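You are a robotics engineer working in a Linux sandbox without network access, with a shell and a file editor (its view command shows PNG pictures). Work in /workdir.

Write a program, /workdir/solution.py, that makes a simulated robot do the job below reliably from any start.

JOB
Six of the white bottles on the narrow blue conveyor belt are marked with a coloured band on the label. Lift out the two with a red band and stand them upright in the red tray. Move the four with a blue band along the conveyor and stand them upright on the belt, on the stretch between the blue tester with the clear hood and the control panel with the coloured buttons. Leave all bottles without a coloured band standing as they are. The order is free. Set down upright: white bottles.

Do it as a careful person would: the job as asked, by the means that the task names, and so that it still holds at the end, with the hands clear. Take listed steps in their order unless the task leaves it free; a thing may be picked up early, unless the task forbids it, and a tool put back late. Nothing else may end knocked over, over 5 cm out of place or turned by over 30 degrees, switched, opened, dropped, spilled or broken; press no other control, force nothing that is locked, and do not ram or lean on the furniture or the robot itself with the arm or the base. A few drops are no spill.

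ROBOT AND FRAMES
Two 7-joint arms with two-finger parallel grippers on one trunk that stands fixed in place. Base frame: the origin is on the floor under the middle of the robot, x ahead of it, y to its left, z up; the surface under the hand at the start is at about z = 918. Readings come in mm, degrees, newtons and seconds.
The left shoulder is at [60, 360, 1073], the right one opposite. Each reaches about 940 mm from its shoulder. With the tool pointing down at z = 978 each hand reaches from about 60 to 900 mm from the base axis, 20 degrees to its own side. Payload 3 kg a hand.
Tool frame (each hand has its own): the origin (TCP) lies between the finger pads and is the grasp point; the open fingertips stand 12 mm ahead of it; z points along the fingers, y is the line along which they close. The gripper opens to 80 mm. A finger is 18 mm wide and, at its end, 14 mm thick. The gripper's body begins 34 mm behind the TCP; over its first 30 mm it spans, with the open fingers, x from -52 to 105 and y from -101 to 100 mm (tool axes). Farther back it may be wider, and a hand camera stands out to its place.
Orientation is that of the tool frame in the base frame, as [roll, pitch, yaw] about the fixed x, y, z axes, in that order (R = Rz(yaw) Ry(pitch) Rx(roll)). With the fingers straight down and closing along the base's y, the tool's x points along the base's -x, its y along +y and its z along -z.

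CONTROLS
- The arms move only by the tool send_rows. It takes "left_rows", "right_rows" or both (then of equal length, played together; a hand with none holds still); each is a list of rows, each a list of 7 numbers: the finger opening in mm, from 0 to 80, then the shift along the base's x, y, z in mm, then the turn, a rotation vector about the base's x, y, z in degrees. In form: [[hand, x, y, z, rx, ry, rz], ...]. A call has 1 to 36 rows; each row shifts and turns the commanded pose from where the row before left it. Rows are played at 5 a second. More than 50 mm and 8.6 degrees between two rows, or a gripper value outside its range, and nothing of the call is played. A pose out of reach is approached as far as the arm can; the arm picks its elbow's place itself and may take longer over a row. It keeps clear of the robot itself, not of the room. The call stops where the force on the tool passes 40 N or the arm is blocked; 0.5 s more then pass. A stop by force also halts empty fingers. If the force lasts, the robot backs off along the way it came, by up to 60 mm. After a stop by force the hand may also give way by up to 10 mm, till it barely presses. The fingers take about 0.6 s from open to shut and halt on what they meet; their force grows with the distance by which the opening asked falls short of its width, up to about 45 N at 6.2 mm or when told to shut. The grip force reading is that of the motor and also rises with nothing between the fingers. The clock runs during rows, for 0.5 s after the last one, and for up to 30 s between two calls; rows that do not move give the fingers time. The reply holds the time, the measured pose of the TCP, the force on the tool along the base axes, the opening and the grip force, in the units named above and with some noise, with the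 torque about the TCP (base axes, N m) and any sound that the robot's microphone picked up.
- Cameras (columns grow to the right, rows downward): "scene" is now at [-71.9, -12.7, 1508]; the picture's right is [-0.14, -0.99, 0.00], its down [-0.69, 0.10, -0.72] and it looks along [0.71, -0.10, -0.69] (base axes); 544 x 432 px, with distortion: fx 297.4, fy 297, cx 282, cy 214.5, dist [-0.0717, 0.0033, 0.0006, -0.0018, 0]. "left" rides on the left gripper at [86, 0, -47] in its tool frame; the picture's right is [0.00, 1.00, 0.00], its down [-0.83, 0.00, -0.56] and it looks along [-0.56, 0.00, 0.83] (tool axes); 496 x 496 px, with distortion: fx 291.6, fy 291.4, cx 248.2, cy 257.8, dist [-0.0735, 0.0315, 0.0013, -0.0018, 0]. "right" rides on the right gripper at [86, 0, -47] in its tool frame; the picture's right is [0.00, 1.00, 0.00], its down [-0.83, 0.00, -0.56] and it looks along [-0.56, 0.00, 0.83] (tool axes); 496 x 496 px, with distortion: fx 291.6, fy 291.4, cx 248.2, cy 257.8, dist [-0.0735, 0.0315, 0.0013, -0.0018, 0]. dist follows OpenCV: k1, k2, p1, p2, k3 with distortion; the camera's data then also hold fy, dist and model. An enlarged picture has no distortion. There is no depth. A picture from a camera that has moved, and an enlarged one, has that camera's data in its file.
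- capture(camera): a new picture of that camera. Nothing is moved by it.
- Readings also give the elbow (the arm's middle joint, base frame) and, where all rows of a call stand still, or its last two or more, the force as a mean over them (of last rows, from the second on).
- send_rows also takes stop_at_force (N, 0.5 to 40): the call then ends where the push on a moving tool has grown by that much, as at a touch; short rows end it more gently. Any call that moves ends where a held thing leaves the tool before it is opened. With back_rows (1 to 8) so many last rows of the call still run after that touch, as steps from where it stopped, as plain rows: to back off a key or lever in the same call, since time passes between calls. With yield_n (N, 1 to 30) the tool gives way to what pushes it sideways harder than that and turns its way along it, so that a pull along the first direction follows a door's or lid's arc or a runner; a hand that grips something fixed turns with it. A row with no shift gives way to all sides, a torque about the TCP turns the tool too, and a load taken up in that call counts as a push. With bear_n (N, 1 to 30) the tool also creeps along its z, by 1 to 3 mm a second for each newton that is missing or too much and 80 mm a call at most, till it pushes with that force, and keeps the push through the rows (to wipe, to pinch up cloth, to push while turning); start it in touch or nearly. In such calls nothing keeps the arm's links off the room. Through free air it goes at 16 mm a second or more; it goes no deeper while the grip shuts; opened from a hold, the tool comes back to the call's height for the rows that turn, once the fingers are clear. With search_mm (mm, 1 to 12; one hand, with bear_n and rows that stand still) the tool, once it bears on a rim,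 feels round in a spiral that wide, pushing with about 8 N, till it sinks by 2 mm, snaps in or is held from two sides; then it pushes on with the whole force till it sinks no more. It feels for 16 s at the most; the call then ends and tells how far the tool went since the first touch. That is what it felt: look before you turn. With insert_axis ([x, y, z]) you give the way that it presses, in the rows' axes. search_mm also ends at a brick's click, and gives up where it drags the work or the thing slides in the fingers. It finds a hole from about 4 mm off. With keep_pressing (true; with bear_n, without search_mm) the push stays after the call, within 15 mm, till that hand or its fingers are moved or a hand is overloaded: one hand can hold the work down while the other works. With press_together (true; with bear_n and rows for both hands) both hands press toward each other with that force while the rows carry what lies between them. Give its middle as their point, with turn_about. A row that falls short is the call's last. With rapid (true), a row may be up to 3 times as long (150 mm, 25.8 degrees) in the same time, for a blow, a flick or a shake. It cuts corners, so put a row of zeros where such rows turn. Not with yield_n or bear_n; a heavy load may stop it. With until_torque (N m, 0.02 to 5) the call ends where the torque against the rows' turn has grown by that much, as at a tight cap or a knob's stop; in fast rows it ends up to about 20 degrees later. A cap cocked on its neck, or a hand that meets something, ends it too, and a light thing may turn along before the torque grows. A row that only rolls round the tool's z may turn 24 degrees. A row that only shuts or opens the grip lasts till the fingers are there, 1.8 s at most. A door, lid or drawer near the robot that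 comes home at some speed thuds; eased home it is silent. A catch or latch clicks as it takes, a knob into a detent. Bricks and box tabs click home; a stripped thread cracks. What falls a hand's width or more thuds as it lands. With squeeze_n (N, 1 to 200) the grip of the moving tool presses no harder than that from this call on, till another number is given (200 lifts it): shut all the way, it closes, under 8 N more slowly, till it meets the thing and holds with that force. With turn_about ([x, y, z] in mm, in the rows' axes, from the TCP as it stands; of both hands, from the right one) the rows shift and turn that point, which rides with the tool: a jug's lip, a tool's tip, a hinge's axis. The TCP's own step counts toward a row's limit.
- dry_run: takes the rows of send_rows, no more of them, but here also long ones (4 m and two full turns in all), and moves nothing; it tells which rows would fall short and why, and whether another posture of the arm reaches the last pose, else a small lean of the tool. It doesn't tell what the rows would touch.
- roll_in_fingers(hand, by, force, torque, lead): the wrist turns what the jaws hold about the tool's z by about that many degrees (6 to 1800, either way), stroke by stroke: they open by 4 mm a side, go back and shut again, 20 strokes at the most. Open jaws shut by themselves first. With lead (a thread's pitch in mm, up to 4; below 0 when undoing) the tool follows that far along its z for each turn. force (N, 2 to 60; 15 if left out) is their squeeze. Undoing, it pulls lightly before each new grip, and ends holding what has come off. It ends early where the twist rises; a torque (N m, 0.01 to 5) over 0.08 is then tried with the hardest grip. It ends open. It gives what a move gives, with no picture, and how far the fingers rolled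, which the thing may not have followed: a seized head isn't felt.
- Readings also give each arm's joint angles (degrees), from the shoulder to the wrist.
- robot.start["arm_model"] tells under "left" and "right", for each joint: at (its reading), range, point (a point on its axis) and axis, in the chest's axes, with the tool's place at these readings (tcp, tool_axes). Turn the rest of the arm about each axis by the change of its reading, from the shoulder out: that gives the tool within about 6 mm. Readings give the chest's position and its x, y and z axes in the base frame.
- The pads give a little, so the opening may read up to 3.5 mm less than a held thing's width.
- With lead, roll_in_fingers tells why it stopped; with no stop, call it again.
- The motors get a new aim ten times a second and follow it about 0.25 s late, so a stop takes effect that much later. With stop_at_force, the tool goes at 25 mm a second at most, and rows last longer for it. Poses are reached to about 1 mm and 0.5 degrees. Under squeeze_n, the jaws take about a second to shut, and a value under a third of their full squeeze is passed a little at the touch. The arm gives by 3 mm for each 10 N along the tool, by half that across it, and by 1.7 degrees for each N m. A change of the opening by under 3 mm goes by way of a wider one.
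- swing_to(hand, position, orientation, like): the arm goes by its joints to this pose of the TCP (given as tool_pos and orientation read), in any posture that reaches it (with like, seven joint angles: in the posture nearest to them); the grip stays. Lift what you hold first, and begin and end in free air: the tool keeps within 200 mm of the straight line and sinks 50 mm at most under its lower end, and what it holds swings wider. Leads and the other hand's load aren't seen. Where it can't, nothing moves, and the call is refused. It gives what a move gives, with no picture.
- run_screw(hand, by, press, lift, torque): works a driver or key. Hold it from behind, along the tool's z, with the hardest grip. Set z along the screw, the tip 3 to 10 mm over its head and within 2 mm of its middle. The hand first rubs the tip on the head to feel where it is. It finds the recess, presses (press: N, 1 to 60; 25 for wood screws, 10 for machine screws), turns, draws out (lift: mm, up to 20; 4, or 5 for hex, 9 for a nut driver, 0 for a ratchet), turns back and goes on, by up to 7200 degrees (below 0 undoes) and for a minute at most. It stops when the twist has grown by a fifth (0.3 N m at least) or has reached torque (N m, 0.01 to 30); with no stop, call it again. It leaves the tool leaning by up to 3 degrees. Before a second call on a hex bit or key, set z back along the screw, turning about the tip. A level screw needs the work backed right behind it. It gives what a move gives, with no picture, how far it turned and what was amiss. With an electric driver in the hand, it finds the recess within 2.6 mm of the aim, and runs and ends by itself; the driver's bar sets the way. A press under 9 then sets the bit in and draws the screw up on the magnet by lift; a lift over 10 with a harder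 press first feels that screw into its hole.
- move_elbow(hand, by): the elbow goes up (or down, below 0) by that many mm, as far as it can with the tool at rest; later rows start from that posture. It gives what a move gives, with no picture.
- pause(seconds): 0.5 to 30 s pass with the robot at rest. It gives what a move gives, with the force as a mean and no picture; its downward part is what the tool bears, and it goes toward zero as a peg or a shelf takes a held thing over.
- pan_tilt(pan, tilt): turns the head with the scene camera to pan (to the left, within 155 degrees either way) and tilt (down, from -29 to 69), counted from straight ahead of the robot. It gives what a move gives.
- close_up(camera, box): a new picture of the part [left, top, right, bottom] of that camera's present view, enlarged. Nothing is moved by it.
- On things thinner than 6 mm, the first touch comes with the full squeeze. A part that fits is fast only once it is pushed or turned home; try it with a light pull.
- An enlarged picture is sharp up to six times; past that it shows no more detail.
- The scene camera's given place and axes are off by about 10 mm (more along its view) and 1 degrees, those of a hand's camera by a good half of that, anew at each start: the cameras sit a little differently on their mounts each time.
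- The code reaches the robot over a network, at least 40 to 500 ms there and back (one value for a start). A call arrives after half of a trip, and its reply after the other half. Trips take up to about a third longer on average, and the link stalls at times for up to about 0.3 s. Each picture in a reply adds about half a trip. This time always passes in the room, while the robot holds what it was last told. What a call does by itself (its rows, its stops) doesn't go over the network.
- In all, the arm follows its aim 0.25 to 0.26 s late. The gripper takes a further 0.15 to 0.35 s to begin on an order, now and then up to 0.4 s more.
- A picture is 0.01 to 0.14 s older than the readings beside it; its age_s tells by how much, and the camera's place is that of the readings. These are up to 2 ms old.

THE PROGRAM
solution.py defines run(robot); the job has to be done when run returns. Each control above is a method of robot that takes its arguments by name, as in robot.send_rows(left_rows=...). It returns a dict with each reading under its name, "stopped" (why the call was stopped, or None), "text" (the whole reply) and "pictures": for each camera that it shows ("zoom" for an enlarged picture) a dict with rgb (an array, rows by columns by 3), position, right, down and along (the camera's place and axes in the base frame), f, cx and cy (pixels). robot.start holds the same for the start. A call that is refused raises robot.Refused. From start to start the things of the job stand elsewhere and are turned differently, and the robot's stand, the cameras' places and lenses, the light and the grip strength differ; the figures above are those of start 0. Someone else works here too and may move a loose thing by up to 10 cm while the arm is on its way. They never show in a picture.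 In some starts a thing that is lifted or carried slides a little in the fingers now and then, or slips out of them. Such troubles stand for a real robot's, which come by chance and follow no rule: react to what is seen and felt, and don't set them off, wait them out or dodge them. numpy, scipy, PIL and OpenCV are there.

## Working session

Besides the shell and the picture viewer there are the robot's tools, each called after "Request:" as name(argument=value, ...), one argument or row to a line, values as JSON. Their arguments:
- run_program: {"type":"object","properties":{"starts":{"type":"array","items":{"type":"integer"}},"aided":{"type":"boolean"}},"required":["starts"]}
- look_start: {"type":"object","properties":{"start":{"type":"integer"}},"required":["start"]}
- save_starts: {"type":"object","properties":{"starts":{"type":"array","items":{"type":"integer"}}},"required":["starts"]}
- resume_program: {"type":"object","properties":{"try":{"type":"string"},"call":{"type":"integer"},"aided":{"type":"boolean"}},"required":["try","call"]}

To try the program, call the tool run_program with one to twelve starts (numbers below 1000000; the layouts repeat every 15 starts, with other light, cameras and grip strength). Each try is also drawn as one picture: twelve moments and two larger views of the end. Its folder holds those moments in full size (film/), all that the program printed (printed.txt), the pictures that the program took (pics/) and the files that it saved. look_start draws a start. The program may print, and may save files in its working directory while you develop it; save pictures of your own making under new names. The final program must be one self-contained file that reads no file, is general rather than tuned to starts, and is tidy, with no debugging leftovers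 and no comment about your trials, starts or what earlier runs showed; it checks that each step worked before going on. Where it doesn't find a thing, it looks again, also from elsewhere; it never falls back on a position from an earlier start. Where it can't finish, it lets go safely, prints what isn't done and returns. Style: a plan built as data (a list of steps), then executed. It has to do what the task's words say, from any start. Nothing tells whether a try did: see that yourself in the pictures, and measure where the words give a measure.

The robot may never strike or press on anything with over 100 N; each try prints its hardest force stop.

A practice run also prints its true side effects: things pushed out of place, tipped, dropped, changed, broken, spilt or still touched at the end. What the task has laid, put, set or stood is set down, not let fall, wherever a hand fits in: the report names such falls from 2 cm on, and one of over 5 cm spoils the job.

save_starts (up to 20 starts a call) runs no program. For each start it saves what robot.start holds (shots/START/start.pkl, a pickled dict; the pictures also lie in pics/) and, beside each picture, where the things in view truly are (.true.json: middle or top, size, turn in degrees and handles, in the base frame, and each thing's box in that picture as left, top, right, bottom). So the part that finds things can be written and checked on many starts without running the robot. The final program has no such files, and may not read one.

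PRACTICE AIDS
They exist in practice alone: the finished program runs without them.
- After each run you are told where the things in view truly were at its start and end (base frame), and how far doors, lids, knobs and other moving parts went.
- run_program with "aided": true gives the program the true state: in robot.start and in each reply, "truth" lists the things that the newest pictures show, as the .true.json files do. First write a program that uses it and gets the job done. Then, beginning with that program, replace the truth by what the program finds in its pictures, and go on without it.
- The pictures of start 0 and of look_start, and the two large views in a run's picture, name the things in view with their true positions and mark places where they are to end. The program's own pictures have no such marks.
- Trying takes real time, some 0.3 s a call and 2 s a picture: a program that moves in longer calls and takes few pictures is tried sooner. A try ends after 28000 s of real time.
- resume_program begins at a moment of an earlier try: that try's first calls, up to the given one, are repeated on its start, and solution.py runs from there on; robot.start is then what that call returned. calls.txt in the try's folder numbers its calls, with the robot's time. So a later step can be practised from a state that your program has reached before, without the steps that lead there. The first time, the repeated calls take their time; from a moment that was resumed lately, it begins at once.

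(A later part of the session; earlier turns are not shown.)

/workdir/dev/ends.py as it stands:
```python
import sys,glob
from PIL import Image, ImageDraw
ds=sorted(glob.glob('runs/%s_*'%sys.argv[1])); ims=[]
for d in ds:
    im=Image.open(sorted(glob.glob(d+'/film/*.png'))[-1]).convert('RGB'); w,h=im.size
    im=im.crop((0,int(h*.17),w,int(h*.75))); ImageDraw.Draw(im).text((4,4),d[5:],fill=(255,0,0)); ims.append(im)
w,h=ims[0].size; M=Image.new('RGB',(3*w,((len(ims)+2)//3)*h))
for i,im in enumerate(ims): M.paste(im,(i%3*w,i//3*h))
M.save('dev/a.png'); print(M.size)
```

View /workdir/dev/a.png

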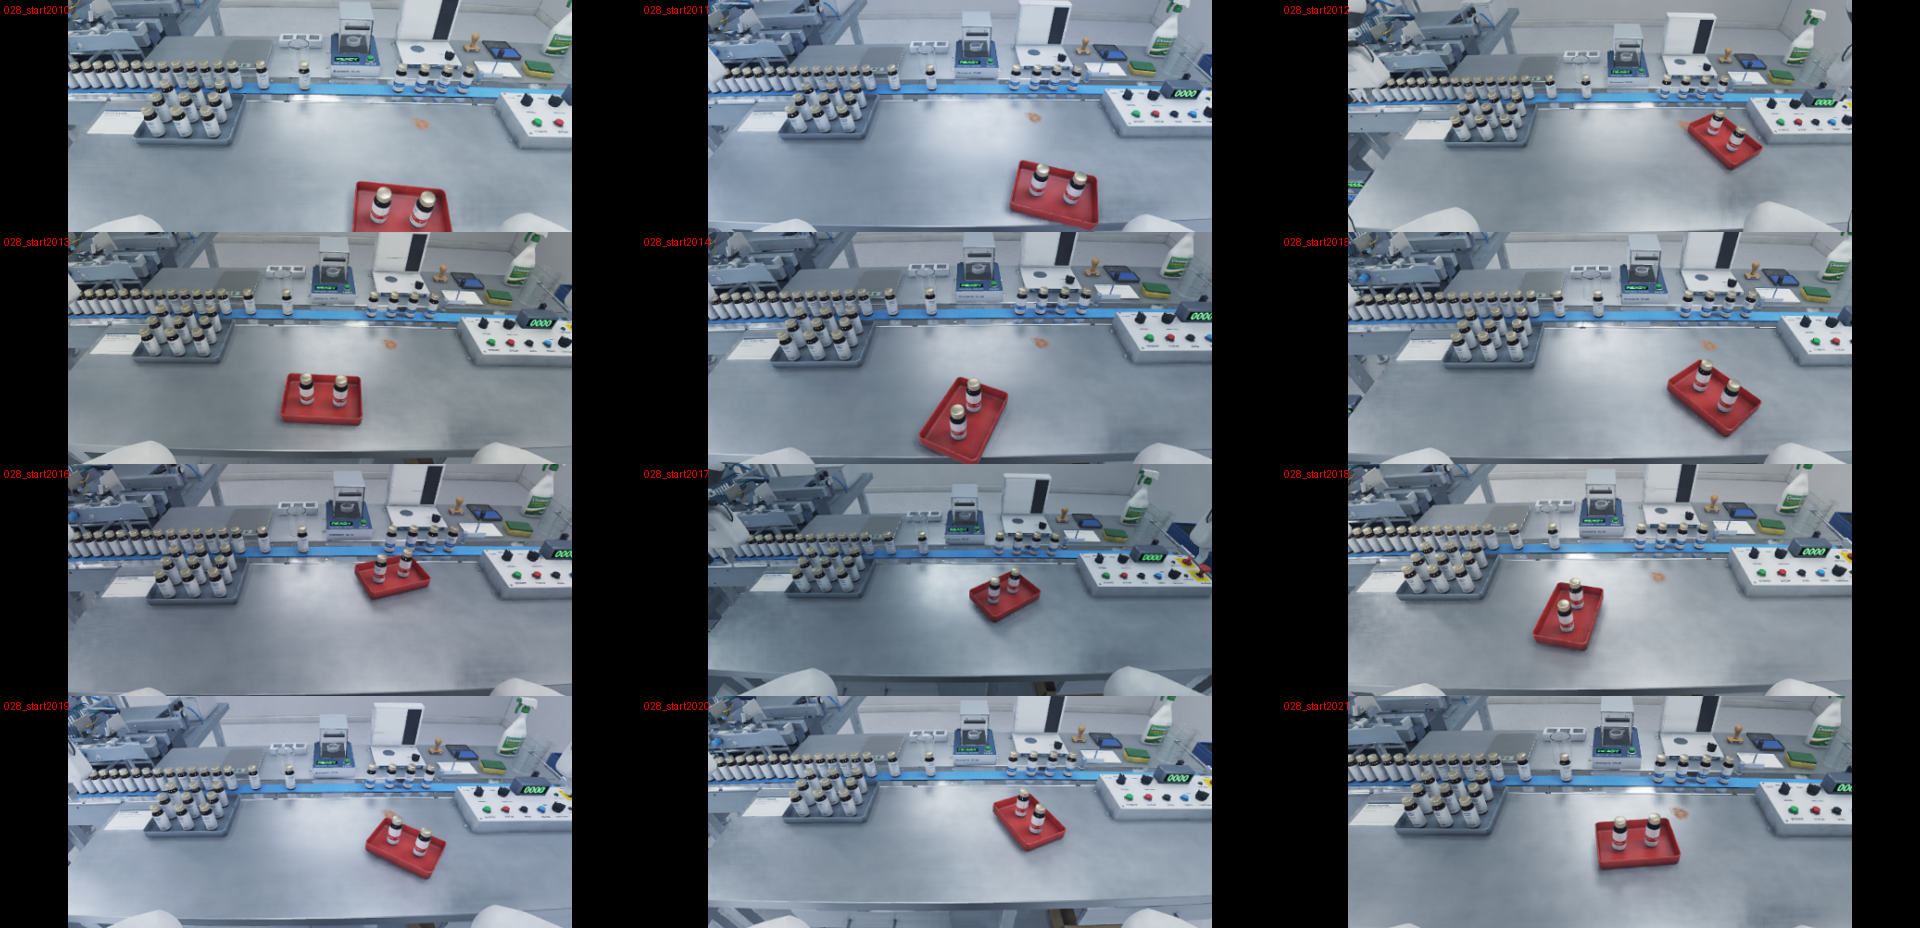

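Request:
run_program(
  starts=[2022,2023,2024,314157,271828,161804,577215,141421,693147,866025,424243,999983],
  aided=false,
)

```text
start 2022: the program ran to its end; ended at 448 s after 283 calls; force stops 0; side effects: none; picture: runs/029_start2022/film.png
truly, at the start (base frame, mm): reject bottle middle [770.0, 228.0, 966.0], turned 90.0 degrees; red reject tray top [412.0, -238.0, 921.0], turned -134.0 degrees; reject bottle middle [770.0, 48.0, 966.0], turned 0.0 degrees; sample bottle middle [711.0, 34.0, 964.0], turned -62.0 degrees; belt's infeed stretch top [770.0, -280.0, 920.0], turned 0.0 degrees; sample bottle middle [770.0, 93.0, 966.0], turned -90.0 degrees; sample bottle middle [770.0, 183.0, 966.0], turned 180.0 degrees; sample bottle middle [770.0, 318.0, 966.0], turned 0.0 degrees; gold cap middle [604.0, 368.0, 1011.0], turned -96.0 degrees; gold cap middle [546.0, 371.0, 1011.0], turned -89.0 degrees; gold cap middle [665.0, 368.0, 1011.0], turned -113.0 degrees; white bottle middle [604.0, 368.0, 968.0], turned -96.0 degrees; white bottle middle [546.0, 371.0, 968.0], turned -89.0 degrees; gold cap middle [770.0, 228.0, 1009.0], turned 90.0 degrees; gold cap middle [770.0, 183.0, 1009.0], turned 180.0 degrees; white bottle middle [665.0, 368.0, 968.0], turned -113.0 degrees
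truly, at the end (base frame, mm): reject bottle middle [439.0, -211.0, 968.0], turned 83.0 degrees; red reject tray top [412.0, -238.0, 921.0], turned -134.0 degrees; reject bottle middle [380.0, -269.0, 968.0], turned 0.0 degrees; sample bottle middle [770.0, -384.0, 966.0], turned -62.0 degrees; belt's infeed stretch top [770.0, -280.0, 920.0], turned 0.0 degrees; sample bottle middle [770.0, -313.0, 966.0], turned -90.0 degrees; sample bottle middle [770.0, -241.0, 966.0], turned -168.0 degrees; sample bottle middle [769.0, -170.0, 966.0], turned 30.0 degrees; gold cap middle [546.0, 528.0, 1011.0], turned -87.0 degrees; gold cap middle [547.0, 451.0, 1011.0], turned -103.0 degrees; start button middle [557.0, -515.0, 982.0], slid to -0.0 (shut 0.0, open 4.0); stop button middle [557.0, -580.0, 982.0], slid to -0.0 (shut 0.0, open 4.0); white bottle middle [546.0, 528.0, 968.0], turned -87.0 degrees; gold cap middle [380.0, -269.0, 1011.0], turned 0.0 degrees; gold cap middle [604.0, 532.0, 1011.0], turned -112.0 degrees; gold cap middle [546.0, 371.0, 1011.0], turned -89.0 degrees
truly, parts that move: start button slides from 0 (shut) to 4 (open) mm: -0 at the start, -0 to -0 on the way, -0 at the end; stop button slides from 0 (shut) to 4 (open) mm: -0 at the start, -0 to -0 on the way, -0 at the end; jog button slides from 0 (shut) to 4 (open) mm: -0 at the start, -0 to -0 on the way, -0 at the end; test button slides from 0 (shut) to 4 (open) mm: -0 at the start, -0 to -0 on the way, -0 at the end; speed dial turns from 0 (shut) to 90 (open) degrees: 45 at the start, 45 to 45 on the way, 45 at the end; stop gate turns from 0 (shut) to 90 (open) degrees: 0 at the start, 0 to 0 on the way, 0 at the end; direction switch turns from 0 (shut) to 90 (open) degrees: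 0 at the start, 0 to 0 on the way, 0 at the end; tester hood turns from 0 (shut) to 95 (open) degrees: -0 at the start, -0 to -0 on the way, -0 at the end

start 2023: the program ran to its end; ended at 520 s after 262 calls; force stops 0; side effects: none; picture: runs/029_start2023/film.png
truly, at the start (base frame, mm): reject bottle middle [770.0, 228.0, 966.0], turned 90.0 degrees; red reject tray top [362.0, 76.0, 921.0], turned 159.0 degrees; reject bottle middle [764.0, -6.0, 966.0], turned 131.0 degrees; sample bottle middle [700.0, 37.0, 964.0], turned -80.0 degrees; belt's infeed stretch top [770.0, -280.0, 920.0], turned 0.0 degrees; sample bottle middle [781.0, 68.0, 966.0], turned -110.0 degrees; sample bottle middle [770.0, 183.0, 966.0], turned 180.0 degrees; sample bottle middle [770.0, 318.0, 966.0], turned 0.0 degrees; gold cap middle [546.0, 371.0, 1011.0], turned -89.0 degrees; gold cap middle [604.0, 368.0, 1011.0], turned -96.0 degrees; white bottle middle [546.0, 371.0, 968.0], turned -89.0 degrees; white bottle middle [604.0, 368.0, 968.0], turned -96.0 degrees; gold cap middle [547.0, 451.0, 1011.0], turned -103.0 degrees; gold cap middle [605.0, 452.0, 1011.0], turned -70.0 degrees; white bottle middle [665.0, 368.0, 968.0], turned -113.0 degrees; white bottle middle [547.0, 451.0, 968.0], turned -103.0 degrees
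truly, at the end (base frame, mm): reject bottle middle [400.0, 59.0, 968.0], turned 90.0 degrees; red reject tray top [362.0, 76.0, 921.0], turned 159.0 degrees; reject bottle middle [321.0, 90.0, 968.0], turned 131.0 degrees; sample bottle middle [769.0, -386.0, 966.0], turned -79.0 degrees; belt's infeed stretch top [770.0, -280.0, 920.0], turned 0.0 degrees; sample bottle middle [768.0, -314.0, 966.0], turned -147.0 degrees; sample bottle middle [768.0, -240.0, 966.0], turned 158.0 degrees; sample bottle middle [770.0, -170.0, 966.0], turned 76.0 degrees; gold cap middle [546.0, 528.0, 1011.0], turned -87.0 degrees; gold cap middle [547.0, 451.0, 1011.0], turned -103.0 degrees; start button middle [557.0, -515.0, 982.0], slid to -0.0 (shut 0.0, open 4.0); stop button middle [557.0, -580.0, 982.0], slid to -0.0 (shut 0.0, open 4.0); white bottle middle [546.0, 528.0, 968.0], turned -87.0 degrees; gold cap middle [604.0, 532.0, 1011.0], turned -112.0 degrees; gold cap middle [546.0, 371.0, 1011.0], turned -89.0 degrees; jog button middle [557.0, -645.0, 982.0], slid to -0.0 (shut 0.0, open 4.0)
truly, parts that move: start button slides from 0 (shut) to 4 (open) mm: -0 at the start, -0 to -0 on the way, -0 at the end; stop button slides from 0 (shut) to 4 (open) mm: -0 at the start, -0 to -0 on the way, -0 at the end; jog button slides from 0 (shut) to 4 (open) mm: -0 at the start, -0 to -0 on the way, -0 at the end; test button slides from 0 (shut) to 4 (open) mm: -0 at the start, -0 to -0 on the way, -0 at the end; speed dial turns from 0 (shut) to 90 (open) degrees: 45 at the start, 45 to 45 on the way, 45 at the end; stop gate turns from 0 (shut) to 90 (open) degrees: 0 at the start, 0 to 0 on the way, 0 at the end; direction switch turns from 0 (shut) to 90 (open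) degrees: 0 at the start, 0 to 0 on the way, 0 at the end; inspection lamp switch turns from 0 (shut) to 90 (open) degrees: 0 at the start, 0 to 0 on the way, 0 at the end

start 2024: the program ran to its end; ended at 433 s after 279 calls; force stops 0; side effects: none; picture: runs/029_start2024/film.png
truly, at the start (base frame, mm): reject bottle middle [770.0, 228.0, 966.0], turned 90.0 degrees; red reject tray top [396.0, -17.0, 921.0], turned -29.0 degrees; reject bottle middle [770.0, 48.0, 966.0], turned 0.0 degrees; sample bottle middle [712.0, -22.0, 964.0], turned 126.0 degrees; belt's infeed stretch top [770.0, -280.0, 920.0], turned 0.0 degrees; sample bottle middle [770.0, 93.0, 966.0], turned -90.0 degrees; sample bottle middle [770.0, 183.0, 966.0], turned 180.0 degrees; sample bottle middle [770.0, 318.0, 966.0], turned 0.0 degrees; gold cap middle [604.0, 368.0, 1011.0], turned -96.0 degrees; gold cap middle [546.0, 371.0, 1011.0], turned -89.0 degrees; gold cap middle [665.0, 368.0, 1011.0], turned -113.0 degrees; gold cap middle [605.0, 452.0, 1011.0], turned -70.0 degrees; gold cap middle [547.0, 451.0, 1011.0], turned -103.0 degrees; white bottle middle [604.0, 368.0, 968.0], turned -96.0 degrees; gold cap middle [666.0, 450.0, 1011.0], turned -90.0 degrees; white bottle middle [546.0, 371.0, 968.0], turned -89.0 degrees
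truly, at the end (base frame, mm): reject bottle middle [434.0, -38.0, 968.0], turned 90.0 degrees; red reject tray top [396.0, -17.0, 921.0], turned -29.0 degrees; reject bottle middle [362.0, 4.0, 968.0], turned 1.0 degrees; sample bottle middle [768.0, -383.0, 966.0], turned 127.0 degrees; belt's infeed stretch top [770.0, -280.0, 920.0], turned 0.0 degrees; sample bottle middle [768.0, -312.0, 966.0], turned -98.0 degrees; sample bottle middle [769.0, -239.0, 966.0], turned -150.0 degrees; sample bottle middle [768.0, -169.0, 966.0], turned 23.0 degrees; gold cap middle [546.0, 528.0, 1011.0], turned -87.0 degrees; gold cap middle [547.0, 451.0, 1011.0], turned -103.0 degrees; start button middle [557.0, -515.0, 982.0], slid to -0.0 (shut 0.0, open 4.0); stop button middle [557.0, -580.0, 982.0], slid to -0.0 (shut 0.0, open 4.0); white bottle middle [546.0, 528.0, 968.0], turned -87.0 degrees; gold cap middle [604.0, 532.0, 1011.0], turned -112.0 degrees; gold cap middle [546.0, 371.0, 1011.0], turned -89.0 degrees; jog button middle [557.0, -645.0, 982.0], slid to -0.0 (shut 0.0, open 4.0)
truly, parts that move: test button slides from 0 (shut) to 4 (open) mm: -0 at the start, -0 to -0 on the way, -0 at the end; start button slides from 0 (shut) to 4 (open) mm: -0 at the start, -0 to -0 on the way, -0 at the end; stop button slides from 0 (shut) to 4 (open) mm: -0 at the start, -0 to -0 on the way, -0 at the end; jog button slides from 0 (shut) to 4 (open) mm: -0 at the start, -0 to -0 on the way, -0 at the end; speed dial turns from 0 (shut) to 90 (open) degrees: 45 at the start, 45 to 45 on the way, 45 at the end; stop gate turns from 0 (shut) to 90 (open) degrees: 0 at the start, 0 to 0 on the way, 0 at the end; direction switch turns from 0 (shut) to 90 (open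) degrees: 0 at the start, 0 to 0 on the way, 0 at the end; tester hood turns from 0 (shut) to 95 (open) degrees: -0 at the start, -0 to -0 on the way, -0 at the end

start 314157: the program ran to its end; ended at 448 s after 284 calls; force stops 0; side effects: none; picture: runs/029_start314157/film.png
truly, at the start (base frame, mm): reject bottle middle [770.0, 228.0, 966.0], turned 90.0 degrees; red reject tray top [412.0, -238.0, 921.0], turned -134.0 degrees; reject bottle middle [770.0, 48.0, 966.0], turned 0.0 degrees; sample bottle middle [711.0, 34.0, 964.0], turned -62.0 degrees; belt's infeed stretch top [770.0, -280.0, 920.0], turned 0.0 degrees; sample bottle middle [770.0, 93.0, 966.0], turned -90.0 degrees; sample bottle middle [770.0, 183.0, 966.0], turned 180.0 degrees; sample bottle middle [770.0, 318.0, 966.0], turned 0.0 degrees; gold cap middle [604.0, 368.0, 1011.0], turned -96.0 degrees; gold cap middle [546.0, 371.0, 1011.0], turned -89.0 degrees; gold cap middle [665.0, 368.0, 1011.0], turned -113.0 degrees; white bottle middle [604.0, 368.0, 968.0], turned -96.0 degrees; white bottle middle [546.0, 371.0, 968.0], turned -89.0 degrees; gold cap middle [547.0, 451.0, 1011.0], turned -103.0 degrees; gold cap middle [605.0, 452.0, 1011.0], turned -70.0 degrees; white bottle middle [665.0, 368.0, 968.0], turned -113.0 degrees
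truly, at the end (base frame, mm): reject bottle middle [440.0, -206.0, 968.0], turned 83.0 degrees; red reject tray top [412.0, -238.0, 921.0], turned -134.0 degrees; reject bottle middle [382.0, -266.0, 968.0], turned 8.0 degrees; sample bottle middle [771.0, -387.0, 966.0], turned -62.0 degrees; belt's infeed stretch top [770.0, -280.0, 920.0], turned 0.0 degrees; sample bottle middle [771.0, -313.0, 966.0], turned -105.0 degrees; sample bottle middle [769.0, -242.0, 966.0], turned -172.0 degrees; sample bottle middle [769.0, -168.0, 966.0], turned 15.0 degrees; gold cap middle [546.0, 528.0, 1011.0], turned -87.0 degrees; gold cap middle [547.0, 451.0, 1011.0], turned -103.0 degrees; start button middle [557.0, -515.0, 982.0], slid to -0.0 (shut 0.0, open 4.0); stop button middle [557.0, -580.0, 982.0], slid to -0.0 (shut 0.0, open 4.0); white bottle middle [546.0, 528.0, 968.0], turned -87.0 degrees; jog button middle [557.0, -645.0, 982.0], slid to -0.0 (shut 0.0, open 4.0); gold cap middle [546.0, 371.0, 1011.0], turned -89.0 degrees; gold cap middle [604.0, 532.0, 1011.0], turned -112.0 degrees
truly, parts that move: start button slides from 0 (shut) to 4 (open) mm: -0 at the start, -0 to -0 on the way, -0 at the end; stop button slides from 0 (shut) to 4 (open) mm: -0 at the start, -0 to -0 on the way, -0 at the end; jog button slides from 0 (shut) to 4 (open) mm: -0 at the start, -0 to -0 on the way, -0 at the end; test button slides from 0 (shut) to 4 (open) mm: -0 at the start, -0 to -0 on the way, -0 at the end; speed dial turns from 0 (shut) to 90 (open) degrees: 45 at the start, 45 to 45 on the way, 45 at the end; stop gate turns from 0 (shut) to 90 (open) degrees: 0 at the start, 0 to 0 on the way, 0 at the end; direction switch turns from 0 (shut) to 90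 (open) degrees: 0 at the start, 0 to 0 on the way, 0 at the end; tester hood turns from 0 (shut) to 95 (open) degrees: -0 at the start, -0 to -0 on the way, -0 at the end

start 271828: the program ran to its end; ended at 391 s after 262 calls; force stops 0; side effects: none; picture: runs/029_start271828/film.png
truly, at the start (base frame, mm): reject bottle middle [770.0, 228.0, 966.0], turned 90.0 degrees; red reject tray top [362.0, 76.0, 921.0], turned 159.0 degrees; reject bottle middle [764.0, -6.0, 966.0], turned 131.0 degrees; sample bottle middle [700.0, 37.0, 964.0], turned -80.0 degrees; belt's infeed stretch top [770.0, -280.0, 920.0], turned 0.0 degrees; sample bottle middle [781.0, 68.0, 966.0], turned -110.0 degrees; sample bottle middle [770.0, 183.0, 966.0], turned 180.0 degrees; sample bottle middle [770.0, 318.0, 966.0], turned 0.0 degrees; gold cap middle [546.0, 371.0, 1011.0], turned -89.0 degrees; gold cap middle [604.0, 368.0, 1011.0], turned -96.0 degrees; gold cap middle [665.0, 368.0, 1011.0], turned -113.0 degrees; white bottle middle [546.0, 371.0, 968.0], turned -89.0 degrees; gold cap middle [764.0, -6.0, 1009.0], turned 131.0 degrees; gold cap middle [547.0, 451.0, 1011.0], turned -103.0 degrees; white bottle middle [604.0, 368.0, 968.0], turned -96.0 degrees; gold cap middle [700.0, 37.0, 1007.0], turned -80.0 degrees
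truly, at the end (base frame, mm): reject bottle middle [402.0, 57.0, 968.0], turned 91.0 degrees; red reject tray top [362.0, 76.0, 921.0], turned 159.0 degrees; reject bottle middle [322.0, 90.0, 968.0], turned 131.0 degrees; sample bottle middle [769.0, -384.0, 966.0], turned -80.0 degrees; belt's infeed stretch top [770.0, -280.0, 920.0], turned 0.0 degrees; sample bottle middle [768.0, -314.0, 966.0], turned -170.0 degrees; sample bottle middle [769.0, -240.0, 966.0], turned -172.0 degrees; sample bottle middle [770.0, -167.0, 966.0], turned 7.0 degrees; gold cap middle [546.0, 528.0, 1011.0], turned -87.0 degrees; gold cap middle [547.0, 451.0, 1011.0], turned -103.0 degrees; start button middle [557.0, -515.0, 982.0], slid to -0.0 (shut 0.0, open 4.0); stop button middle [557.0, -580.0, 982.0], slid to -0.0 (shut 0.0, open 4.0); white bottle middle [546.0, 528.0, 968.0], turned -87.0 degrees; gold cap middle [604.0, 532.0, 1011.0], turned -112.0 degrees; gold cap middle [546.0, 371.0, 1011.0], turned -89.0 degrees; jog button middle [557.0, -645.0, 982.0], slid to -0.0 (shut 0.0, open 4.0)
truly, parts that move: start button slides from 0 (shut) to 4 (open) mm: -0 at the start, -0 to -0 on the way, -0 at the end; stop button slides from 0 (shut) to 4 (open) mm: -0 at the start, -0 to -0 on the way, -0 at the end; jog button slides from 0 (shut) to 4 (open) mm: -0 at the start, -0 to -0 on the way, -0 at the end; test button slides from 0 (shut) to 4 (open) mm: -0 at the start, -0 to -0 on the way, -0 at the end; tester hood turns from 0 (shut) to 95 (open) degrees: -0 at the start, -0 to -0 on the way, -0 at the end; speed dial turns from 0 (shut) to 90 (open) degrees: 45 at the start, 45 to 45 on the way, 45 at the end; stop gate turns from 0 (shut) to 90 (open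) degrees: 0 at the start, 0 to 0 on the way, 0 at the end; direction switch turns from 0 (shut) to 90 (open) degrees: 0 at the start, 0 to 0 on the way, 0 at the end

start 161804: the program ran to its end; ended at 537 s after 302 calls; force stops 0; side effects: none; picture: runs/029_start161804/film.png
truly, at the start (base frame, mm): reject bottle middle [770.0, 228.0, 966.0], turned 90.0 degrees; red reject tray top [396.0, -17.0, 921.0], turned -29.0 degrees; reject bottle middle [770.0, 48.0, 966.0], turned 0.0 degrees; sample bottle middle [712.0, -22.0, 964.0], turned 126.0 degrees; belt's infeed stretch top [770.0, -280.0, 920.0], turned 0.0 degrees; sample bottle middle [770.0, 93.0, 966.0], turned -90.0 degrees; sample bottle middle [770.0, 183.0, 966.0], turned 180.0 degrees; sample bottle middle [770.0, 318.0, 966.0], turned 0.0 degrees; gold cap middle [546.0, 371.0, 1011.0], turned -89.0 degrees; gold cap middle [604.0, 368.0, 1011.0], turned -96.0 degrees; gold cap middle [665.0, 368.0, 1011.0], turned -113.0 degrees; white bottle middle [546.0, 371.0, 968.0], turned -89.0 degrees; white bottle middle [604.0, 368.0, 968.0], turned -96.0 degrees; gold cap middle [547.0, 451.0, 1011.0], turned -103.0 degrees; gold cap middle [605.0, 452.0, 1011.0], turned -70.0 degrees; white bottle middle [665.0, 368.0, 968.0], turned -113.0 degrees
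truly, at the end (base frame, mm): reject bottle middle [436.0, -37.0, 968.0], turned 91.0 degrees; red reject tray top [396.0, -17.0, 921.0], turned -29.0 degrees; reject bottle middle [362.0, 4.0, 968.0], turned 0.0 degrees; sample bottle middle [767.0, -387.0, 966.0], turned 127.0 degrees; belt's infeed stretch top [770.0, -280.0, 920.0], turned 0.0 degrees; sample bottle middle [768.0, -314.0, 966.0], turned -113.0 degrees; sample bottle middle [765.0, -241.0, 966.0], turned -171.0 degrees; sample bottle middle [765.0, -169.0, 966.0], turned 14.0 degrees; gold cap middle [546.0, 528.0, 1011.0], turned -87.0 degrees; gold cap middle [547.0, 451.0, 1011.0], turned -103.0 degrees; start button middle [557.0, -515.0, 982.0], slid to -0.0 (shut 0.0, open 4.0); stop button middle [557.0, -580.0, 982.0], slid to -0.0 (shut 0.0, open 4.0); white bottle middle [546.0, 528.0, 968.0], turned -87.0 degrees; gold cap middle [546.0, 371.0, 1011.0], turned -89.0 degrees; gold cap middle [604.0, 532.0, 1011.0], turned -112.0 degrees; jog button middle [557.0, -645.0, 982.0], slid to -0.0 (shut 0.0, open 4.0)
truly, parts that move: start button slides from 0 (shut) to 4 (open) mm: -0 at the start, -0 to -0 on the way, -0 at the end; stop button slides from 0 (shut) to 4 (open) mm: -0 at the start, -0 to -0 on the way, -0 at the end; jog button slides from 0 (shut) to 4 (open) mm: -0 at the start, -0 to -0 on the way, -0 at the end; test button slides from 0 (shut) to 4 (open) mm: -0 at the start, -0 to -0 on the way, -0 at the end; speed dial turns from 0 (shut) to 90 (open) degrees: 45 at the start, 45 to 45 on the way, 45 at the end; stop gate turns from 0 (shut) to 90 (open) degrees: 0 at the start, 0 to 0 on the way, 0 at the end; direction switch turns from 0 (shut) to 90 (open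) degrees: 0 at the start, 0 to 0 on the way, 0 at the end; tester hood turns from 0 (shut) to 95 (open) degrees: -0 at the start, -0 to -0 on the way, -0 at the end

start 577215: the program ran to its end; ended at 445 s after 274 calls; force stops 0; side effects: none; picture: runs/029_start577215/film.png
truly, at the start (base frame, mm): reject bottle middle [720.0, 178.0, 966.0], turned 90.0 degrees; red reject tray top [249.0, -150.0, 921.0], turned -96.0 degrees; reject bottle middle [714.0, -106.0, 966.0], turned 177.0 degrees; sample bottle middle [723.0, -27.0, 966.0], turned 120.0 degrees; belt's infeed stretch top [720.0, -330.0, 920.0], turned 0.0 degrees; sample bottle middle [720.0, 43.0, 966.0], turned -90.0 degrees; sample bottle middle [720.0, 133.0, 966.0], turned 180.0 degrees; sample bottle middle [720.0, 268.0, 966.0], turned 0.0 degrees; gold cap middle [554.0, 318.0, 1011.0], turned -96.0 degrees; gold cap middle [615.0, 318.0, 1011.0], turned -113.0 degrees; gold cap middle [720.0, 178.0, 1009.0], turned 90.0 degrees; gold cap middle [722.0, 222.0, 1009.0], turned -63.0 degrees; gold cap middle [720.0, 133.0, 1009.0], turned 180.0 degrees; gold cap middle [496.0, 321.0, 1011.0], turned -89.0 degrees; gold cap middle [720.0, 268.0, 1009.0], turned 0.0 degrees; gold cap middle [722.0, 87.0, 1009.0], turned -62.0 degrees
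truly, at the end (base frame, mm): reject bottle middle [252.0, -101.0, 968.0], turned 90.0 degrees; red reject tray top [249.0, -150.0, 921.0], turned -96.0 degrees; reject bottle middle [241.0, -187.0, 968.0], turned 177.0 degrees; sample bottle middle [722.0, -437.0, 966.0], turned 120.0 degrees; belt's infeed stretch top [720.0, -330.0, 920.0], turned 0.0 degrees; sample bottle middle [719.0, -365.0, 966.0], turned -113.0 degrees; sample bottle middle [722.0, -293.0, 966.0], turned -151.0 degrees; sample bottle middle [720.0, -220.0, 966.0], turned 30.0 degrees; gold cap middle [496.0, 478.0, 1011.0], turned -87.0 degrees; start button middle [507.0, -565.0, 982.0], slid to -0.0 (shut 0.0, open 4.0); gold cap middle [497.0, 401.0, 1011.0], turned -103.0 degrees; stop button middle [507.0, -630.0, 982.0], slid to -0.0 (shut 0.0, open 4.0); gold cap middle [554.0, 482.0, 1011.0], turned -112.0 degrees; white bottle middle [496.0, 478.0, 968.0], turned -87.0 degrees; gold cap middle [555.0, 402.0, 1011.0], turned -70.0 degrees; jog button middle [507.0, -695.0, 982.0], slid to -0.0 (shut 0.0, open 4.0)
truly, parts that move: start button slides from 0 (shut) to 4 (open) mm: -0 at the start, -0 to -0 on the way, -0 at the end; stop button slides from 0 (shut) to 4 (open) mm: -0 at the start, -0 to -0 on the way, -0 at the end; jog button slides from 0 (shut) to 4 (open) mm: -0 at the start, -0 to -0 on the way, -0 at the end; test button slides from 0 (shut) to 4 (open) mm: -0 at the start, -0 to -0 on the way, -0 at the end; speed dial turns from 0 (shut) to 90 (open) degrees: 45 at the start, 45 to 45 on the way, 45 at the end; stop gate turns from 0 (shut) to 90 (open) degrees: 0 at the start, 0 to 0 on the way, 0 at the end; direction switch turns from 0 (shut) to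 90 (open) degrees: 0 at the start, 0 to 0 on the way, 0 at the end; tester hood turns from 0 (shut) to 95 (open) degrees: -0 at the start, -0 to -0 on the way, -0 at the end

start 141421: the program ran to its end; ended at 477 s after 313 calls; force stops 0; side effects: none; picture: runs/029_start141421/film.png
truly, at the start (base frame, mm): reject bottle middle [770.0, 228.0, 966.0], turned 90.0 degrees; red reject tray top [305.0, -207.0, 921.0], turned -107.0 degrees; reject bottle middle [770.0, 48.0, 966.0], turned 0.0 degrees; sample bottle middle [762.0, -19.0, 966.0], turned -100.0 degrees; belt's infeed stretch top [770.0, -280.0, 920.0], turned 0.0 degrees; sample bottle middle [770.0, 93.0, 966.0], turned -90.0 degrees; sample bottle middle [770.0, 183.0, 966.0], turned 180.0 degrees; sample bottle middle [770.0, 318.0, 966.0], turned 0.0 degrees; gold cap middle [546.0, 371.0, 1011.0], turned -89.0 degrees; gold cap middle [604.0, 368.0, 1011.0], turned -96.0 degrees; white bottle middle [546.0, 371.0, 968.0], turned -89.0 degrees; gold cap middle [665.0, 368.0, 1011.0], turned -113.0 degrees; white bottle middle [604.0, 368.0, 968.0], turned -96.0 degrees; gold cap middle [547.0, 451.0, 1011.0], turned -103.0 degrees; gold cap middle [762.0, -19.0, 1009.0], turned -100.0 degrees; gold cap middle [770.0, 183.0, 1009.0], turned 180.0 degrees
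truly, at the end (base frame, mm): reject bottle middle [318.0, -165.0, 968.0], turned 90.0 degrees; red reject tray top [305.0, -207.0, 921.0], turned -107.0 degrees; reject bottle middle [291.0, -244.0, 968.0], turned 0.0 degrees; sample bottle middle [771.0, -386.0, 966.0], turned -137.0 degrees; belt's infeed stretch top [770.0, -280.0, 920.0], turned 0.0 degrees; sample bottle middle [769.0, -314.0, 966.0], turned -110.0 degrees; sample bottle middle [769.0, -242.0, 966.0], turned -142.0 degrees; sample bottle middle [769.0, -169.0, 966.0], turned 45.0 degrees; gold cap middle [546.0, 528.0, 1011.0], turned -87.0 degrees; gold cap middle [547.0, 451.0, 1011.0], turned -103.0 degrees; start button middle [557.0, -515.0, 982.0], slid to -0.0 (shut 0.0, open 4.0); stop button middle [557.0, -580.0, 982.0], slid to -0.0 (shut 0.0, open 4.0); white bottle middle [546.0, 528.0, 968.0], turned -87.0 degrees; gold cap middle [546.0, 371.0, 1011.0], turned -89.0 degrees; gold cap middle [604.0, 532.0, 1011.0], turned -112.0 degrees; jog button middle [557.0, -645.0, 982.0], slid to -0.0 (shut 0.0, open 4.0)
truly, parts that move: start button slides from 0 (shut) to 4 (open) mm: -0 at the start, -0 to -0 on the way, -0 at the end; stop button slides from 0 (shut) to 4 (open) mm: -0 at the start, -0 to -0 on the way, -0 at the end; jog button slides from 0 (shut) to 4 (open) mm: -0 at the start, -0 to -0 on the way, -0 at the end; test button slides from 0 (shut) to 4 (open) mm: -0 at the start, -0 to -0 on the way, -0 at the end; speed dial turns from 0 (shut) to 90 (open) degrees: 45 at the start, 45 to 45 on the way, 45 at the end; stop gate turns from 0 (shut) to 90 (open) degrees: 0 at the start, 0 to 0 on the way, 0 at the end; direction switch turns from 0 (shut) to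 90 (open) degrees: 0 at the start, 0 to 0 on the way, 0 at the end; tester hood turns from 0 (shut) to 95 (open) degrees: -0 at the start, -0 to -0 on the way, -0 at the end
bring: left arm stopped in row 11 (left hand): the held thing left the tool; the commanded pose is now the measured one

start 693147: the program ran to its end; ended at 421 s after 288 calls; force stops 0; side effects: none; picture: runs/029_start693147/film.png
truly, at the start (base frame, mm): reject bottle middle [770.0, 228.0, 966.0], turned 90.0 degrees; red reject tray top [412.0, -238.0, 921.0], turned -134.0 degrees; reject bottle middle [770.0, 48.0, 966.0], turned 0.0 degrees; sample bottle middle [711.0, 34.0, 964.0], turned -62.0 degrees; belt's infeed stretch top [770.0, -280.0, 920.0], turned 0.0 degrees; sample bottle middle [770.0, 93.0, 966.0], turned -90.0 degrees; sample bottle middle [770.0, 183.0, 966.0], turned 180.0 degrees; sample bottle middle [770.0, 318.0, 966.0], turned 0.0 degrees; gold cap middle [546.0, 371.0, 1011.0], turned -89.0 degrees; gold cap middle [604.0, 368.0, 1011.0], turned -96.0 degrees; white bottle middle [546.0, 371.0, 968.0], turned -89.0 degrees; white bottle middle [604.0, 368.0, 968.0], turned -96.0 degrees; gold cap middle [665.0, 368.0, 1011.0], turned -113.0 degrees; gold cap middle [547.0, 451.0, 1011.0], turned -103.0 degrees; gold cap middle [605.0, 452.0, 1011.0], turned -70.0 degrees; white bottle middle [665.0, 368.0, 968.0], turned -113.0 degrees
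truly, at the end (base frame, mm): reject bottle middle [441.0, -210.0, 968.0], turned 90.0 degrees; red reject tray top [412.0, -238.0, 921.0], turned -134.0 degrees; reject bottle middle [384.0, -270.0, 968.0], turned 0.0 degrees; sample bottle middle [769.0, -383.0, 966.0], turned -61.0 degrees; belt's infeed stretch top [770.0, -280.0, 920.0], turned 0.0 degrees; sample bottle middle [768.0, -313.0, 966.0], turned -98.0 degrees; sample bottle middle [769.0, -241.0, 966.0], turned -173.0 degrees; sample bottle middle [770.0, -170.0, 966.0], turned 38.0 degrees; gold cap middle [546.0, 528.0, 1011.0], turned -87.0 degrees; gold cap middle [547.0, 451.0, 1011.0], turned -103.0 degrees; start button middle [557.0, -515.0, 982.0], slid to -0.0 (shut 0.0, open 4.0); stop button middle [557.0, -580.0, 982.0], slid to -0.0 (shut 0.0, open 4.0); white bottle middle [546.0, 528.0, 968.0], turned -87.0 degrees; gold cap middle [604.0, 532.0, 1011.0], turned -112.0 degrees; gold cap middle [546.0, 371.0, 1011.0], turned -89.0 degrees; gold cap middle [384.0, -270.0, 1011.0], turned 0.0 degrees
truly, parts that move: start button slides from 0 (shut) to 4 (open) mm: -0 at the start, -0 to -0 on the way, -0 at the end; stop button slides from 0 (shut) to 4 (open) mm: -0 at the start, -0 to -0 on the way, -0 at the end; jog button slides from 0 (shut) to 4 (open) mm: -0 at the start, -0 to -0 on the way, -0 at the end; speed dial turns from 0 (shut) to 90 (open) degrees: 45 at the start, 45 to 45 on the way, 45 at the end; stop gate turns from 0 (shut) to 90 (open) degrees: 0 at the start, 0 to 0 on the way, 0 at the end; direction switch turns from 0 (shut) to 90 (open) degrees: 0 at the start, 0 to 0 on the way, 0 at the end; test button slides from 0 (shut) to 4 (open) mm: -0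 at the start, -0 to -0 on the way, -0 at the end; tester hood turns from 0 (shut) to 95 (open) degrees: -0 at the start, -0 to -0 on the way, -0 at the end

start 866025: the program ran to its end; ended at 473 s after 265 calls; force stops 0; side effects: none; picture: runs/029_start866025/film.png
truly, at the start (base frame, mm): reject bottle middle [720.0, 178.0, 966.0], turned 90.0 degrees; red reject tray top [249.0, -150.0, 921.0], turned -96.0 degrees; reject bottle middle [714.0, -106.0, 966.0], turned 177.0 degrees; sample bottle middle [723.0, -27.0, 966.0], turned 120.0 degrees; belt's infeed stretch top [720.0, -330.0, 920.0], turned 0.0 degrees; sample bottle middle [720.0, 43.0, 966.0], turned -90.0 degrees; sample bottle middle [720.0, 133.0, 966.0], turned 180.0 degrees; sample bottle middle [720.0, 268.0, 966.0], turned 0.0 degrees; gold cap middle [496.0, 321.0, 1011.0], turned -89.0 degrees; gold cap middle [554.0, 318.0, 1011.0], turned -96.0 degrees; gold cap middle [615.0, 318.0, 1011.0], turned -113.0 degrees; gold cap middle [714.0, -106.0, 1009.0], turned 177.0 degrees; white bottle middle [496.0, 321.0, 968.0], turned -89.0 degrees; white bottle middle [554.0, 318.0, 968.0], turned -96.0 degrees; gold cap middle [497.0, 401.0, 1011.0], turned -103.0 degrees; gold cap middle [555.0, 402.0, 1011.0], turned -70.0 degrees
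truly, at the end (base frame, mm): reject bottle middle [251.0, -105.0, 968.0], turned 91.0 degrees; red reject tray top [249.0, -150.0, 921.0], turned -96.0 degrees; reject bottle middle [241.0, -188.0, 968.0], turned 177.0 degrees; sample bottle middle [721.0, -436.0, 966.0], turned 120.0 degrees; belt's infeed stretch top [720.0, -330.0, 920.0], turned 0.0 degrees; sample bottle middle [720.0, -365.0, 966.0], turned -113.0 degrees; sample bottle middle [721.0, -291.0, 966.0], turned 174.0 degrees; sample bottle middle [722.0, -219.0, 966.0], turned 7.0 degrees; gold cap middle [496.0, 478.0, 1011.0], turned -87.0 degrees; start button middle [507.0, -565.0, 982.0], slid to -0.0 (shut 0.0, open 4.0); gold cap middle [497.0, 401.0, 1011.0], turned -103.0 degrees; stop button middle [507.0, -630.0, 982.0], slid to -0.0 (shut 0.0, open 4.0); gold cap middle [554.0, 482.0, 1011.0], turned -112.0 degrees; white bottle middle [496.0, 478.0, 968.0], turned -87.0 degrees; jog button middle [507.0, -695.0, 982.0], slid to -0.0 (shut 0.0, open 4.0); gold cap middle [555.0, 402.0, 1011.0], turned -70.0 degrees
truly, parts that move: start button slides from 0 (shut) to 4 (open) mm: -0 at the start, -0 to -0 on the way, -0 at the end; stop button slides from 0 (shut) to 4 (open) mm: -0 at the start, -0 to -0 on the way, -0 at the end; jog button slides from 0 (shut) to 4 (open) mm: -0 at the start, -0 to -0 on the way, -0 at the end; test button slides from 0 (shut) to 4 (open) mm: -0 at the start, -0 to -0 on the way, -0 at the end; speed dial turns from 0 (shut) to 90 (open) degrees: 45 at the start, 45 to 45 on the way, 45 at the end; stop gate turns from 0 (shut) to 90 (open) degrees: 0 at the start, 0 to 0 on the way, 0 at the end; direction switch turns from 0 (shut) to 90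 (open) degrees: 0 at the start, 0 to 0 on the way, 0 at the end; tester hood turns from 0 (shut) to 95 (open) degrees: -0 at the start, -0 to -0 on the way, -0 at the end

start 424243: the program ran to its end; ended at 482 s after 265 calls; force stops 0; side effects: none; picture: runs/029_start424243/film.png
truly, at the start (base frame, mm): reject bottle middle [770.0, 228.0, 966.0], turned 90.0 degrees; red reject tray top [362.0, 76.0, 921.0], turned 159.0 degrees; reject bottle middle [764.0, -6.0, 966.0], turned 131.0 degrees; sample bottle middle [700.0, 37.0, 964.0], turned -80.0 degrees; belt's infeed stretch top [770.0, -280.0, 920.0], turned 0.0 degrees; sample bottle middle [781.0, 68.0, 966.0], turned -110.0 degrees; sample bottle middle [770.0, 183.0, 966.0], turned 180.0 degrees; sample bottle middle [770.0, 318.0, 966.0], turned 0.0 degrees; gold cap middle [546.0, 371.0, 1011.0], turned -89.0 degrees; gold cap middle [604.0, 368.0, 1011.0], turned -96.0 degrees; white bottle middle [546.0, 371.0, 968.0], turned -89.0 degrees; gold cap middle [665.0, 368.0, 1011.0], turned -113.0 degrees; gold cap middle [547.0, 451.0, 1011.0], turned -103.0 degrees; white bottle middle [604.0, 368.0, 968.0], turned -96.0 degrees; gold cap middle [605.0, 452.0, 1011.0], turned -70.0 degrees; white bottle middle [665.0, 368.0, 968.0], turned -113.0 degrees
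truly, at the end (base frame, mm): reject bottle middle [399.0, 63.0, 968.0], turned 90.0 degrees; red reject tray top [362.0, 76.0, 921.0], turned 159.0 degrees; reject bottle middle [321.0, 94.0, 968.0], turned 131.0 degrees; sample bottle middle [768.0, -385.0, 966.0], turned -79.0 degrees; belt's infeed stretch top [770.0, -280.0, 920.0], turned 0.0 degrees; sample bottle middle [767.0, -313.0, 966.0], turned -169.0 degrees; sample bottle middle [769.0, -244.0, 966.0], turned 180.0 degrees; sample bottle middle [767.0, -171.0, 966.0], turned 23.0 degrees; gold cap middle [546.0, 528.0, 1011.0], turned -87.0 degrees; gold cap middle [547.0, 451.0, 1011.0], turned -103.0 degrees; start button middle [557.0, -515.0, 982.0], slid to -0.0 (shut 0.0, open 4.0); stop button middle [557.0, -580.0, 982.0], slid to -0.0 (shut 0.0, open 4.0); white bottle middle [546.0, 528.0, 968.0], turned -87.0 degrees; gold cap middle [604.0, 532.0, 1011.0], turned -112.0 degrees; gold cap middle [546.0, 371.0, 1011.0], turned -89.0 degrees; jog button middle [557.0, -645.0, 982.0], slid to -0.0 (shut 0.0, open 4.0)
truly, parts that move: start button slides from 0 (shut) to 4 (open) mm: -0 at the start, -0 to -0 on the way, -0 at the end; stop button slides from 0 (shut) to 4 (open) mm: -0 at the start, -0 to -0 on the way, -0 at the end; jog button slides from 0 (shut) to 4 (open) mm: -0 at the start, -0 to -0 on the way, -0 at the end; test button slides from 0 (shut) to 4 (open) mm: -0 at the start, -0 to -0 on the way, -0 at the end; speed dial turns from 0 (shut) to 90 (open) degrees: 45 at the start, 45 to 45 on the way, 45 at the end; stop gate turns from 0 (shut) to 90 (open) degrees: 0 at the start, 0 to 0 on the way, 0 at the end; direction switch turns from 0 (shut) to 90 (open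) degrees: 0 at the start, 0 to 0 on the way, 0 at the end; inspection lamp switch turns from 0 (shut) to 90 (open) degrees: 0 at the start, 0 to 0 on the way, 0 at the end

start 999983: the program ran to its end; ended at 498 s after 315 calls; force stops 0; side effects: none; picture: runs/029_start999983/film.png
truly, at the start (base frame, mm): reject bottle middle [770.0, 278.0, 966.0], turned 90.0 degrees; red reject tray top [437.0, 98.0, 921.0], turned -13.0 degrees; reject bottle middle [709.0, 29.0, 964.0], turned 97.0 degrees; sample bottle middle [831.0, 125.0, 964.0], turned 111.0 degrees; belt's infeed stretch top [770.0, -230.0, 920.0], turned 0.0 degrees; sample bottle middle [770.0, 143.0, 966.0], turned -90.0 degrees; sample bottle middle [770.0, 233.0, 966.0], turned 180.0 degrees; sample bottle middle [770.0, 368.0, 966.0], turned 0.0 degrees; gold cap middle [604.0, 418.0, 1011.0], turned -96.0 degrees; gold cap middle [546.0, 421.0, 1011.0], turned -89.0 degrees; gold cap middle [665.0, 418.0, 1011.0], turned -113.0 degrees; white bottle middle [604.0, 418.0, 968.0], turned -96.0 degrees; white bottle middle [546.0, 421.0, 968.0], turned -89.0 degrees; gold cap middle [547.0, 501.0, 1011.0], turned -103.0 degrees; gold cap middle [605.0, 502.0, 1011.0], turned -70.0 degrees; white bottle middle [665.0, 418.0, 968.0], turned -113.0 degrees
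truly, at the end (base frame, mm): reject bottle middle [480.0, 88.0, 968.0], turned 83.0 degrees; reject bottle middle [399.0, 105.0, 968.0], turned 97.0 degrees; sample bottle middle [769.0, -264.0, 966.0], turned 134.0 degrees; belt's infeed stretch top [770.0, -230.0, 920.0], turned 0.0 degrees; sample bottle middle [770.0, -335.0, 966.0], turned -89.0 degrees; sample bottle middle [769.0, -189.0, 966.0], turned 153.0 degrees; sample bottle middle [769.0, -116.0, 966.0], turned 34.0 degrees; gold cap middle [546.0, 578.0, 1011.0], turned -87.0 degrees; gold cap middle [547.0, 501.0, 1011.0], turned -103.0 degrees; gold cap middle [546.0, 421.0, 1011.0], turned -89.0 degrees; stop button middle [557.0, -530.0, 982.0], slid to -0.0 (shut 0.0, open 4.0); jog button middle [557.0, -595.0, 982.0], slid to -0.0 (shut 0.0, open 4.0); start button middle [557.0, -465.0, 982.0], slid to -0.0 (shut 0.0, open 4.0); white bottle middle [546.0, 578.0, 968.0], turned -87.0 degrees; white bottle middle [547.0, 501.0, 968.0], turned -103.0 degrees; gold cap middle [604.0, 582.0, 1011.0], turned -112.0 degrees
truly, parts that move: stop button slides from 0 (shut) to 4 (open) mm: -0 at the start, -0 to -0 on the way, -0 at the end; jog button slides from 0 (shut) to 4 (open) mm: -0 at the start, -0 to -0 on the way, -0 at the end; start button slides from 0 (shut) to 4 (open) mm: -0 at the start, -0 to -0 on the way, -0 at the end; test button slides from 0 (shut) to 4 (open) mm: -0 at the start, -0 to -0 on the way, -0 at the end; tester hood turns from 0 (shut) to 95 (open) degrees: -0 at the start, -0 to -0 on the way, -0 at the end; speed dial turns from 0 (shut) to 90 (open) degrees: 45 at the start, 45 to 45 on the way, 45 at the end; stop gate turns from 0 (shut) to 90 (open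) degrees: 0 at the start, 0 to 0 on the way, 0 at the end; direction switch turns from 0 (shut) to 90 (open) degrees: 0 at the start, 0 to 0 on the way, 0 at the end
```

```bash
cd /workdir && python3 dev/ends.py 029 && cp dev/a.png dev/b.png && md5sum solution.py runs/029_start2022/solution.py runs/028_start2010/solution.py && ls runs/029_start141421/pics | grep png | tr '\n' ' ' | head -c 2500; echo; awk '{printf "%s:%s ", $1, substr($4,1,4)}' runs/029_start141421/calls.txt
```

```text
(1920, 928)
85bf86b9ede42dcb3cfec5b65722e7e2  solution.py
85bf86b9ede42dcb3cfec5b65722e7e2  runs/029_start2022/solution.py
85bf86b9ede42dcb3cfec5b65722e7e2  runs/028_start2010/solution.py
000_left.png 000_right.png 000_scene.png 007_scene.png 008_zoom.png 009_zoom.png 012_left.png 014_left.png 016_left.png 019_left.png 023_right.png 028_right.png 032_right.png 037_right.png 041_right.png 044_right.png 045_scene.png 048_zoom.png 049_right.png 059_right.png 060_scene.png 062_right.png 063_scene.png 064_zoom.png 066_right.png 067_scene.png 068_zoom.png 070_right.png 071_scene.png 074_right.png 077_right.png 081_zoom.png 082_left.png 090_left.png 091_scene.png 093_left.png 094_scene.png 096_left.png 097_scene.png 099_left.png 100_scene.png 101_zoom.png 104_left.png 105_scene.png 106_zoom.png 108_left.png 109_scene.png 112_left.png 114_left.png 117_zoom.png 118_left.png 126_left.png 134_left.png 139_zoom.png 140_right.png 149_right.png 153_right.png 156_right.png 158_right.png 162_zoom.png 163_right.png 171_right.png 172_scene.png 173_zoom.png 175_right.png 176_scene.png 177_zoom.png 179_right.png 180_scene.png 183_right.png 185_right.png 190_zoom.png 191_left.png 199_left.png 200_scene.png 202_left.png 203_scene.png 204_zoom.png 206_left.png 207_scene.png 208_zoom.png 210_left.png 211_scene.png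 214_left.png 216_left.png 220_zoom.png 221_right.png 229_right.png 230_scene.png 231_zoom.png 233_right.png 234_scene.png 235_zoom.png 237_right.png 238_scene.png 241_right.png 243_right.png 248_zoom.png 249_left.png 257_left.png 258_scene.png 260_left.png 261_scene.png 263_left.png 264_scene.png 266_left.png 267_scene.png 269_left.png 270_scene.png 271_zoom.png 273_left.png 274_scene.png 278_left.png 280_left.png 285_zoom.png 286_left.png 294_left.png 295_scene.png 297_left.png 298_scene.png 299_zoom.png 301_left.png 302_scene.png 303_zoom.png 305_left.png 306_scene.png 309_left.png 311_left.png 315_zoom.png 316_right.png 324_right.png 325_scene.png 326_zoom.png 328_right.png 329_scene.png 332_right.png 334_right.png 335_scene.png 338_right.png 341_right.png 
1:send 2:swin 3:send 4:swin 5:pan_ 6:capt 7:clos 8:clos 9:send 10:capt 11:send 12:capt 13:send 14:capt 15:send 16:capt 17:send 18:send 19:capt 20:send 21:send 22:capt 23:send 24:send 25:capt 26:send 27:send 28:capt 29:send 30:send 31:capt 32:send 33:capt 34:capt 35:send 36:clos 37:capt 38:dry_ 39:send 40:send 41:send 42:send 43:send 44:send 45:capt 46:capt 47:send 48:capt 49:capt 50:clos 51:send 52:capt 53:capt 54:clos 55:send 56:capt 57:capt 58:send 59:send 60:capt 61:send 62:capt 63:send 64:send 65:clos 66:capt 67:dry_ 68:send 69:send 70:send 71:send 72:send 73:capt 74:capt 75:send 76:capt 77:capt 78:send 79:capt 80:capt 81:send 82:capt 83:capt 84:clos 85:send 86:send 87:capt 88:capt 89:clos 90:send 91:capt 92:capt 93:send 94:send 95:capt 96:send 97:capt 98:send 99:clos 100:capt 101:dry_ 102:send 103:send 104:send 105:send 106:send 107:capt 108:dry_ 109:send 110:send 111:send 112:send 113:send 114:capt 115:send 116:swin 117:send 118:clos 119:capt 120:dry_ 121:send 122:send 123:send 124:send 125:send 126:send 127:capt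 128:dry_ 129:send 130:send 131:capt 132:send 133:send 134:capt 135:send 136:capt 137:send 138:send 139:clos 140:capt 141:dry_ 142:send 143:send 144:send 145:send 146:send 147:capt 148:capt 149:clos 150:send 151:capt 152:capt 153:clos 154:send 155:capt 156:capt 157:send 158:send 159:capt 160:send 161:capt 162:send 163:swin 164:send 165:clos 166:capt 167:dry_ 168:send 169:send 170:send 171:send 172:send 173:send 174:capt 175:capt 176:send 177:capt 178:capt 179:clos 180:send 181:capt 182:capt 183:clos 184:send 185:capt 186:capt 187:send 188:send 189:capt 190:send 191:capt 192:send 193:send 194:clos 195:capt 196:dry_ 197:send 198:send 199:send 200:send 201:send 202:send 203:capt 204:capt 205:clos 206:send 207:capt 208:capt 209:clos 210:send 211:capt 212:capt 213:send 214:send 215:capt 216:send 217:capt 218:send 219:swin 220:send 221:clos 222:capt 223:dry_ 224:send 225:send 226:send 227:send 228:send 229:send 230:capt 231:capt 232:send 233:capt 234:capt 235:send 236:capt 237:capt 238:send 239:capt 240:capt 241:send 242:capt 243:capt 244:clos 245:send 246:capt 247:capt 248:send 249:send 250:send 251:capt 252:send 253:capt 254:send 255:swin 256:send 257:clos 258:capt 259:dry_ 260:send 261:send 262:send 263:send 264:send 265:send 266:capt 267:capt 268:send 269:capt 270:capt 271:clos 272:send 273:capt 274:capt 275:clos 276:send 277:capt 278:capt 279:send 280:send 281:capt 282:send 283:capt 284:send 285:swin 286:send 287:clos 288:capt 289:dry_ 290:send 291:send 292:send 293:send 294:send 295:capt 296:capt 297:clos 298:send 299:capt 300:capt 301:send 302:send 303:capt 304:send 305:capt 306:capt 307:send 308:send 309:capt 310:send 311:send 312:capt 313:send 
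```

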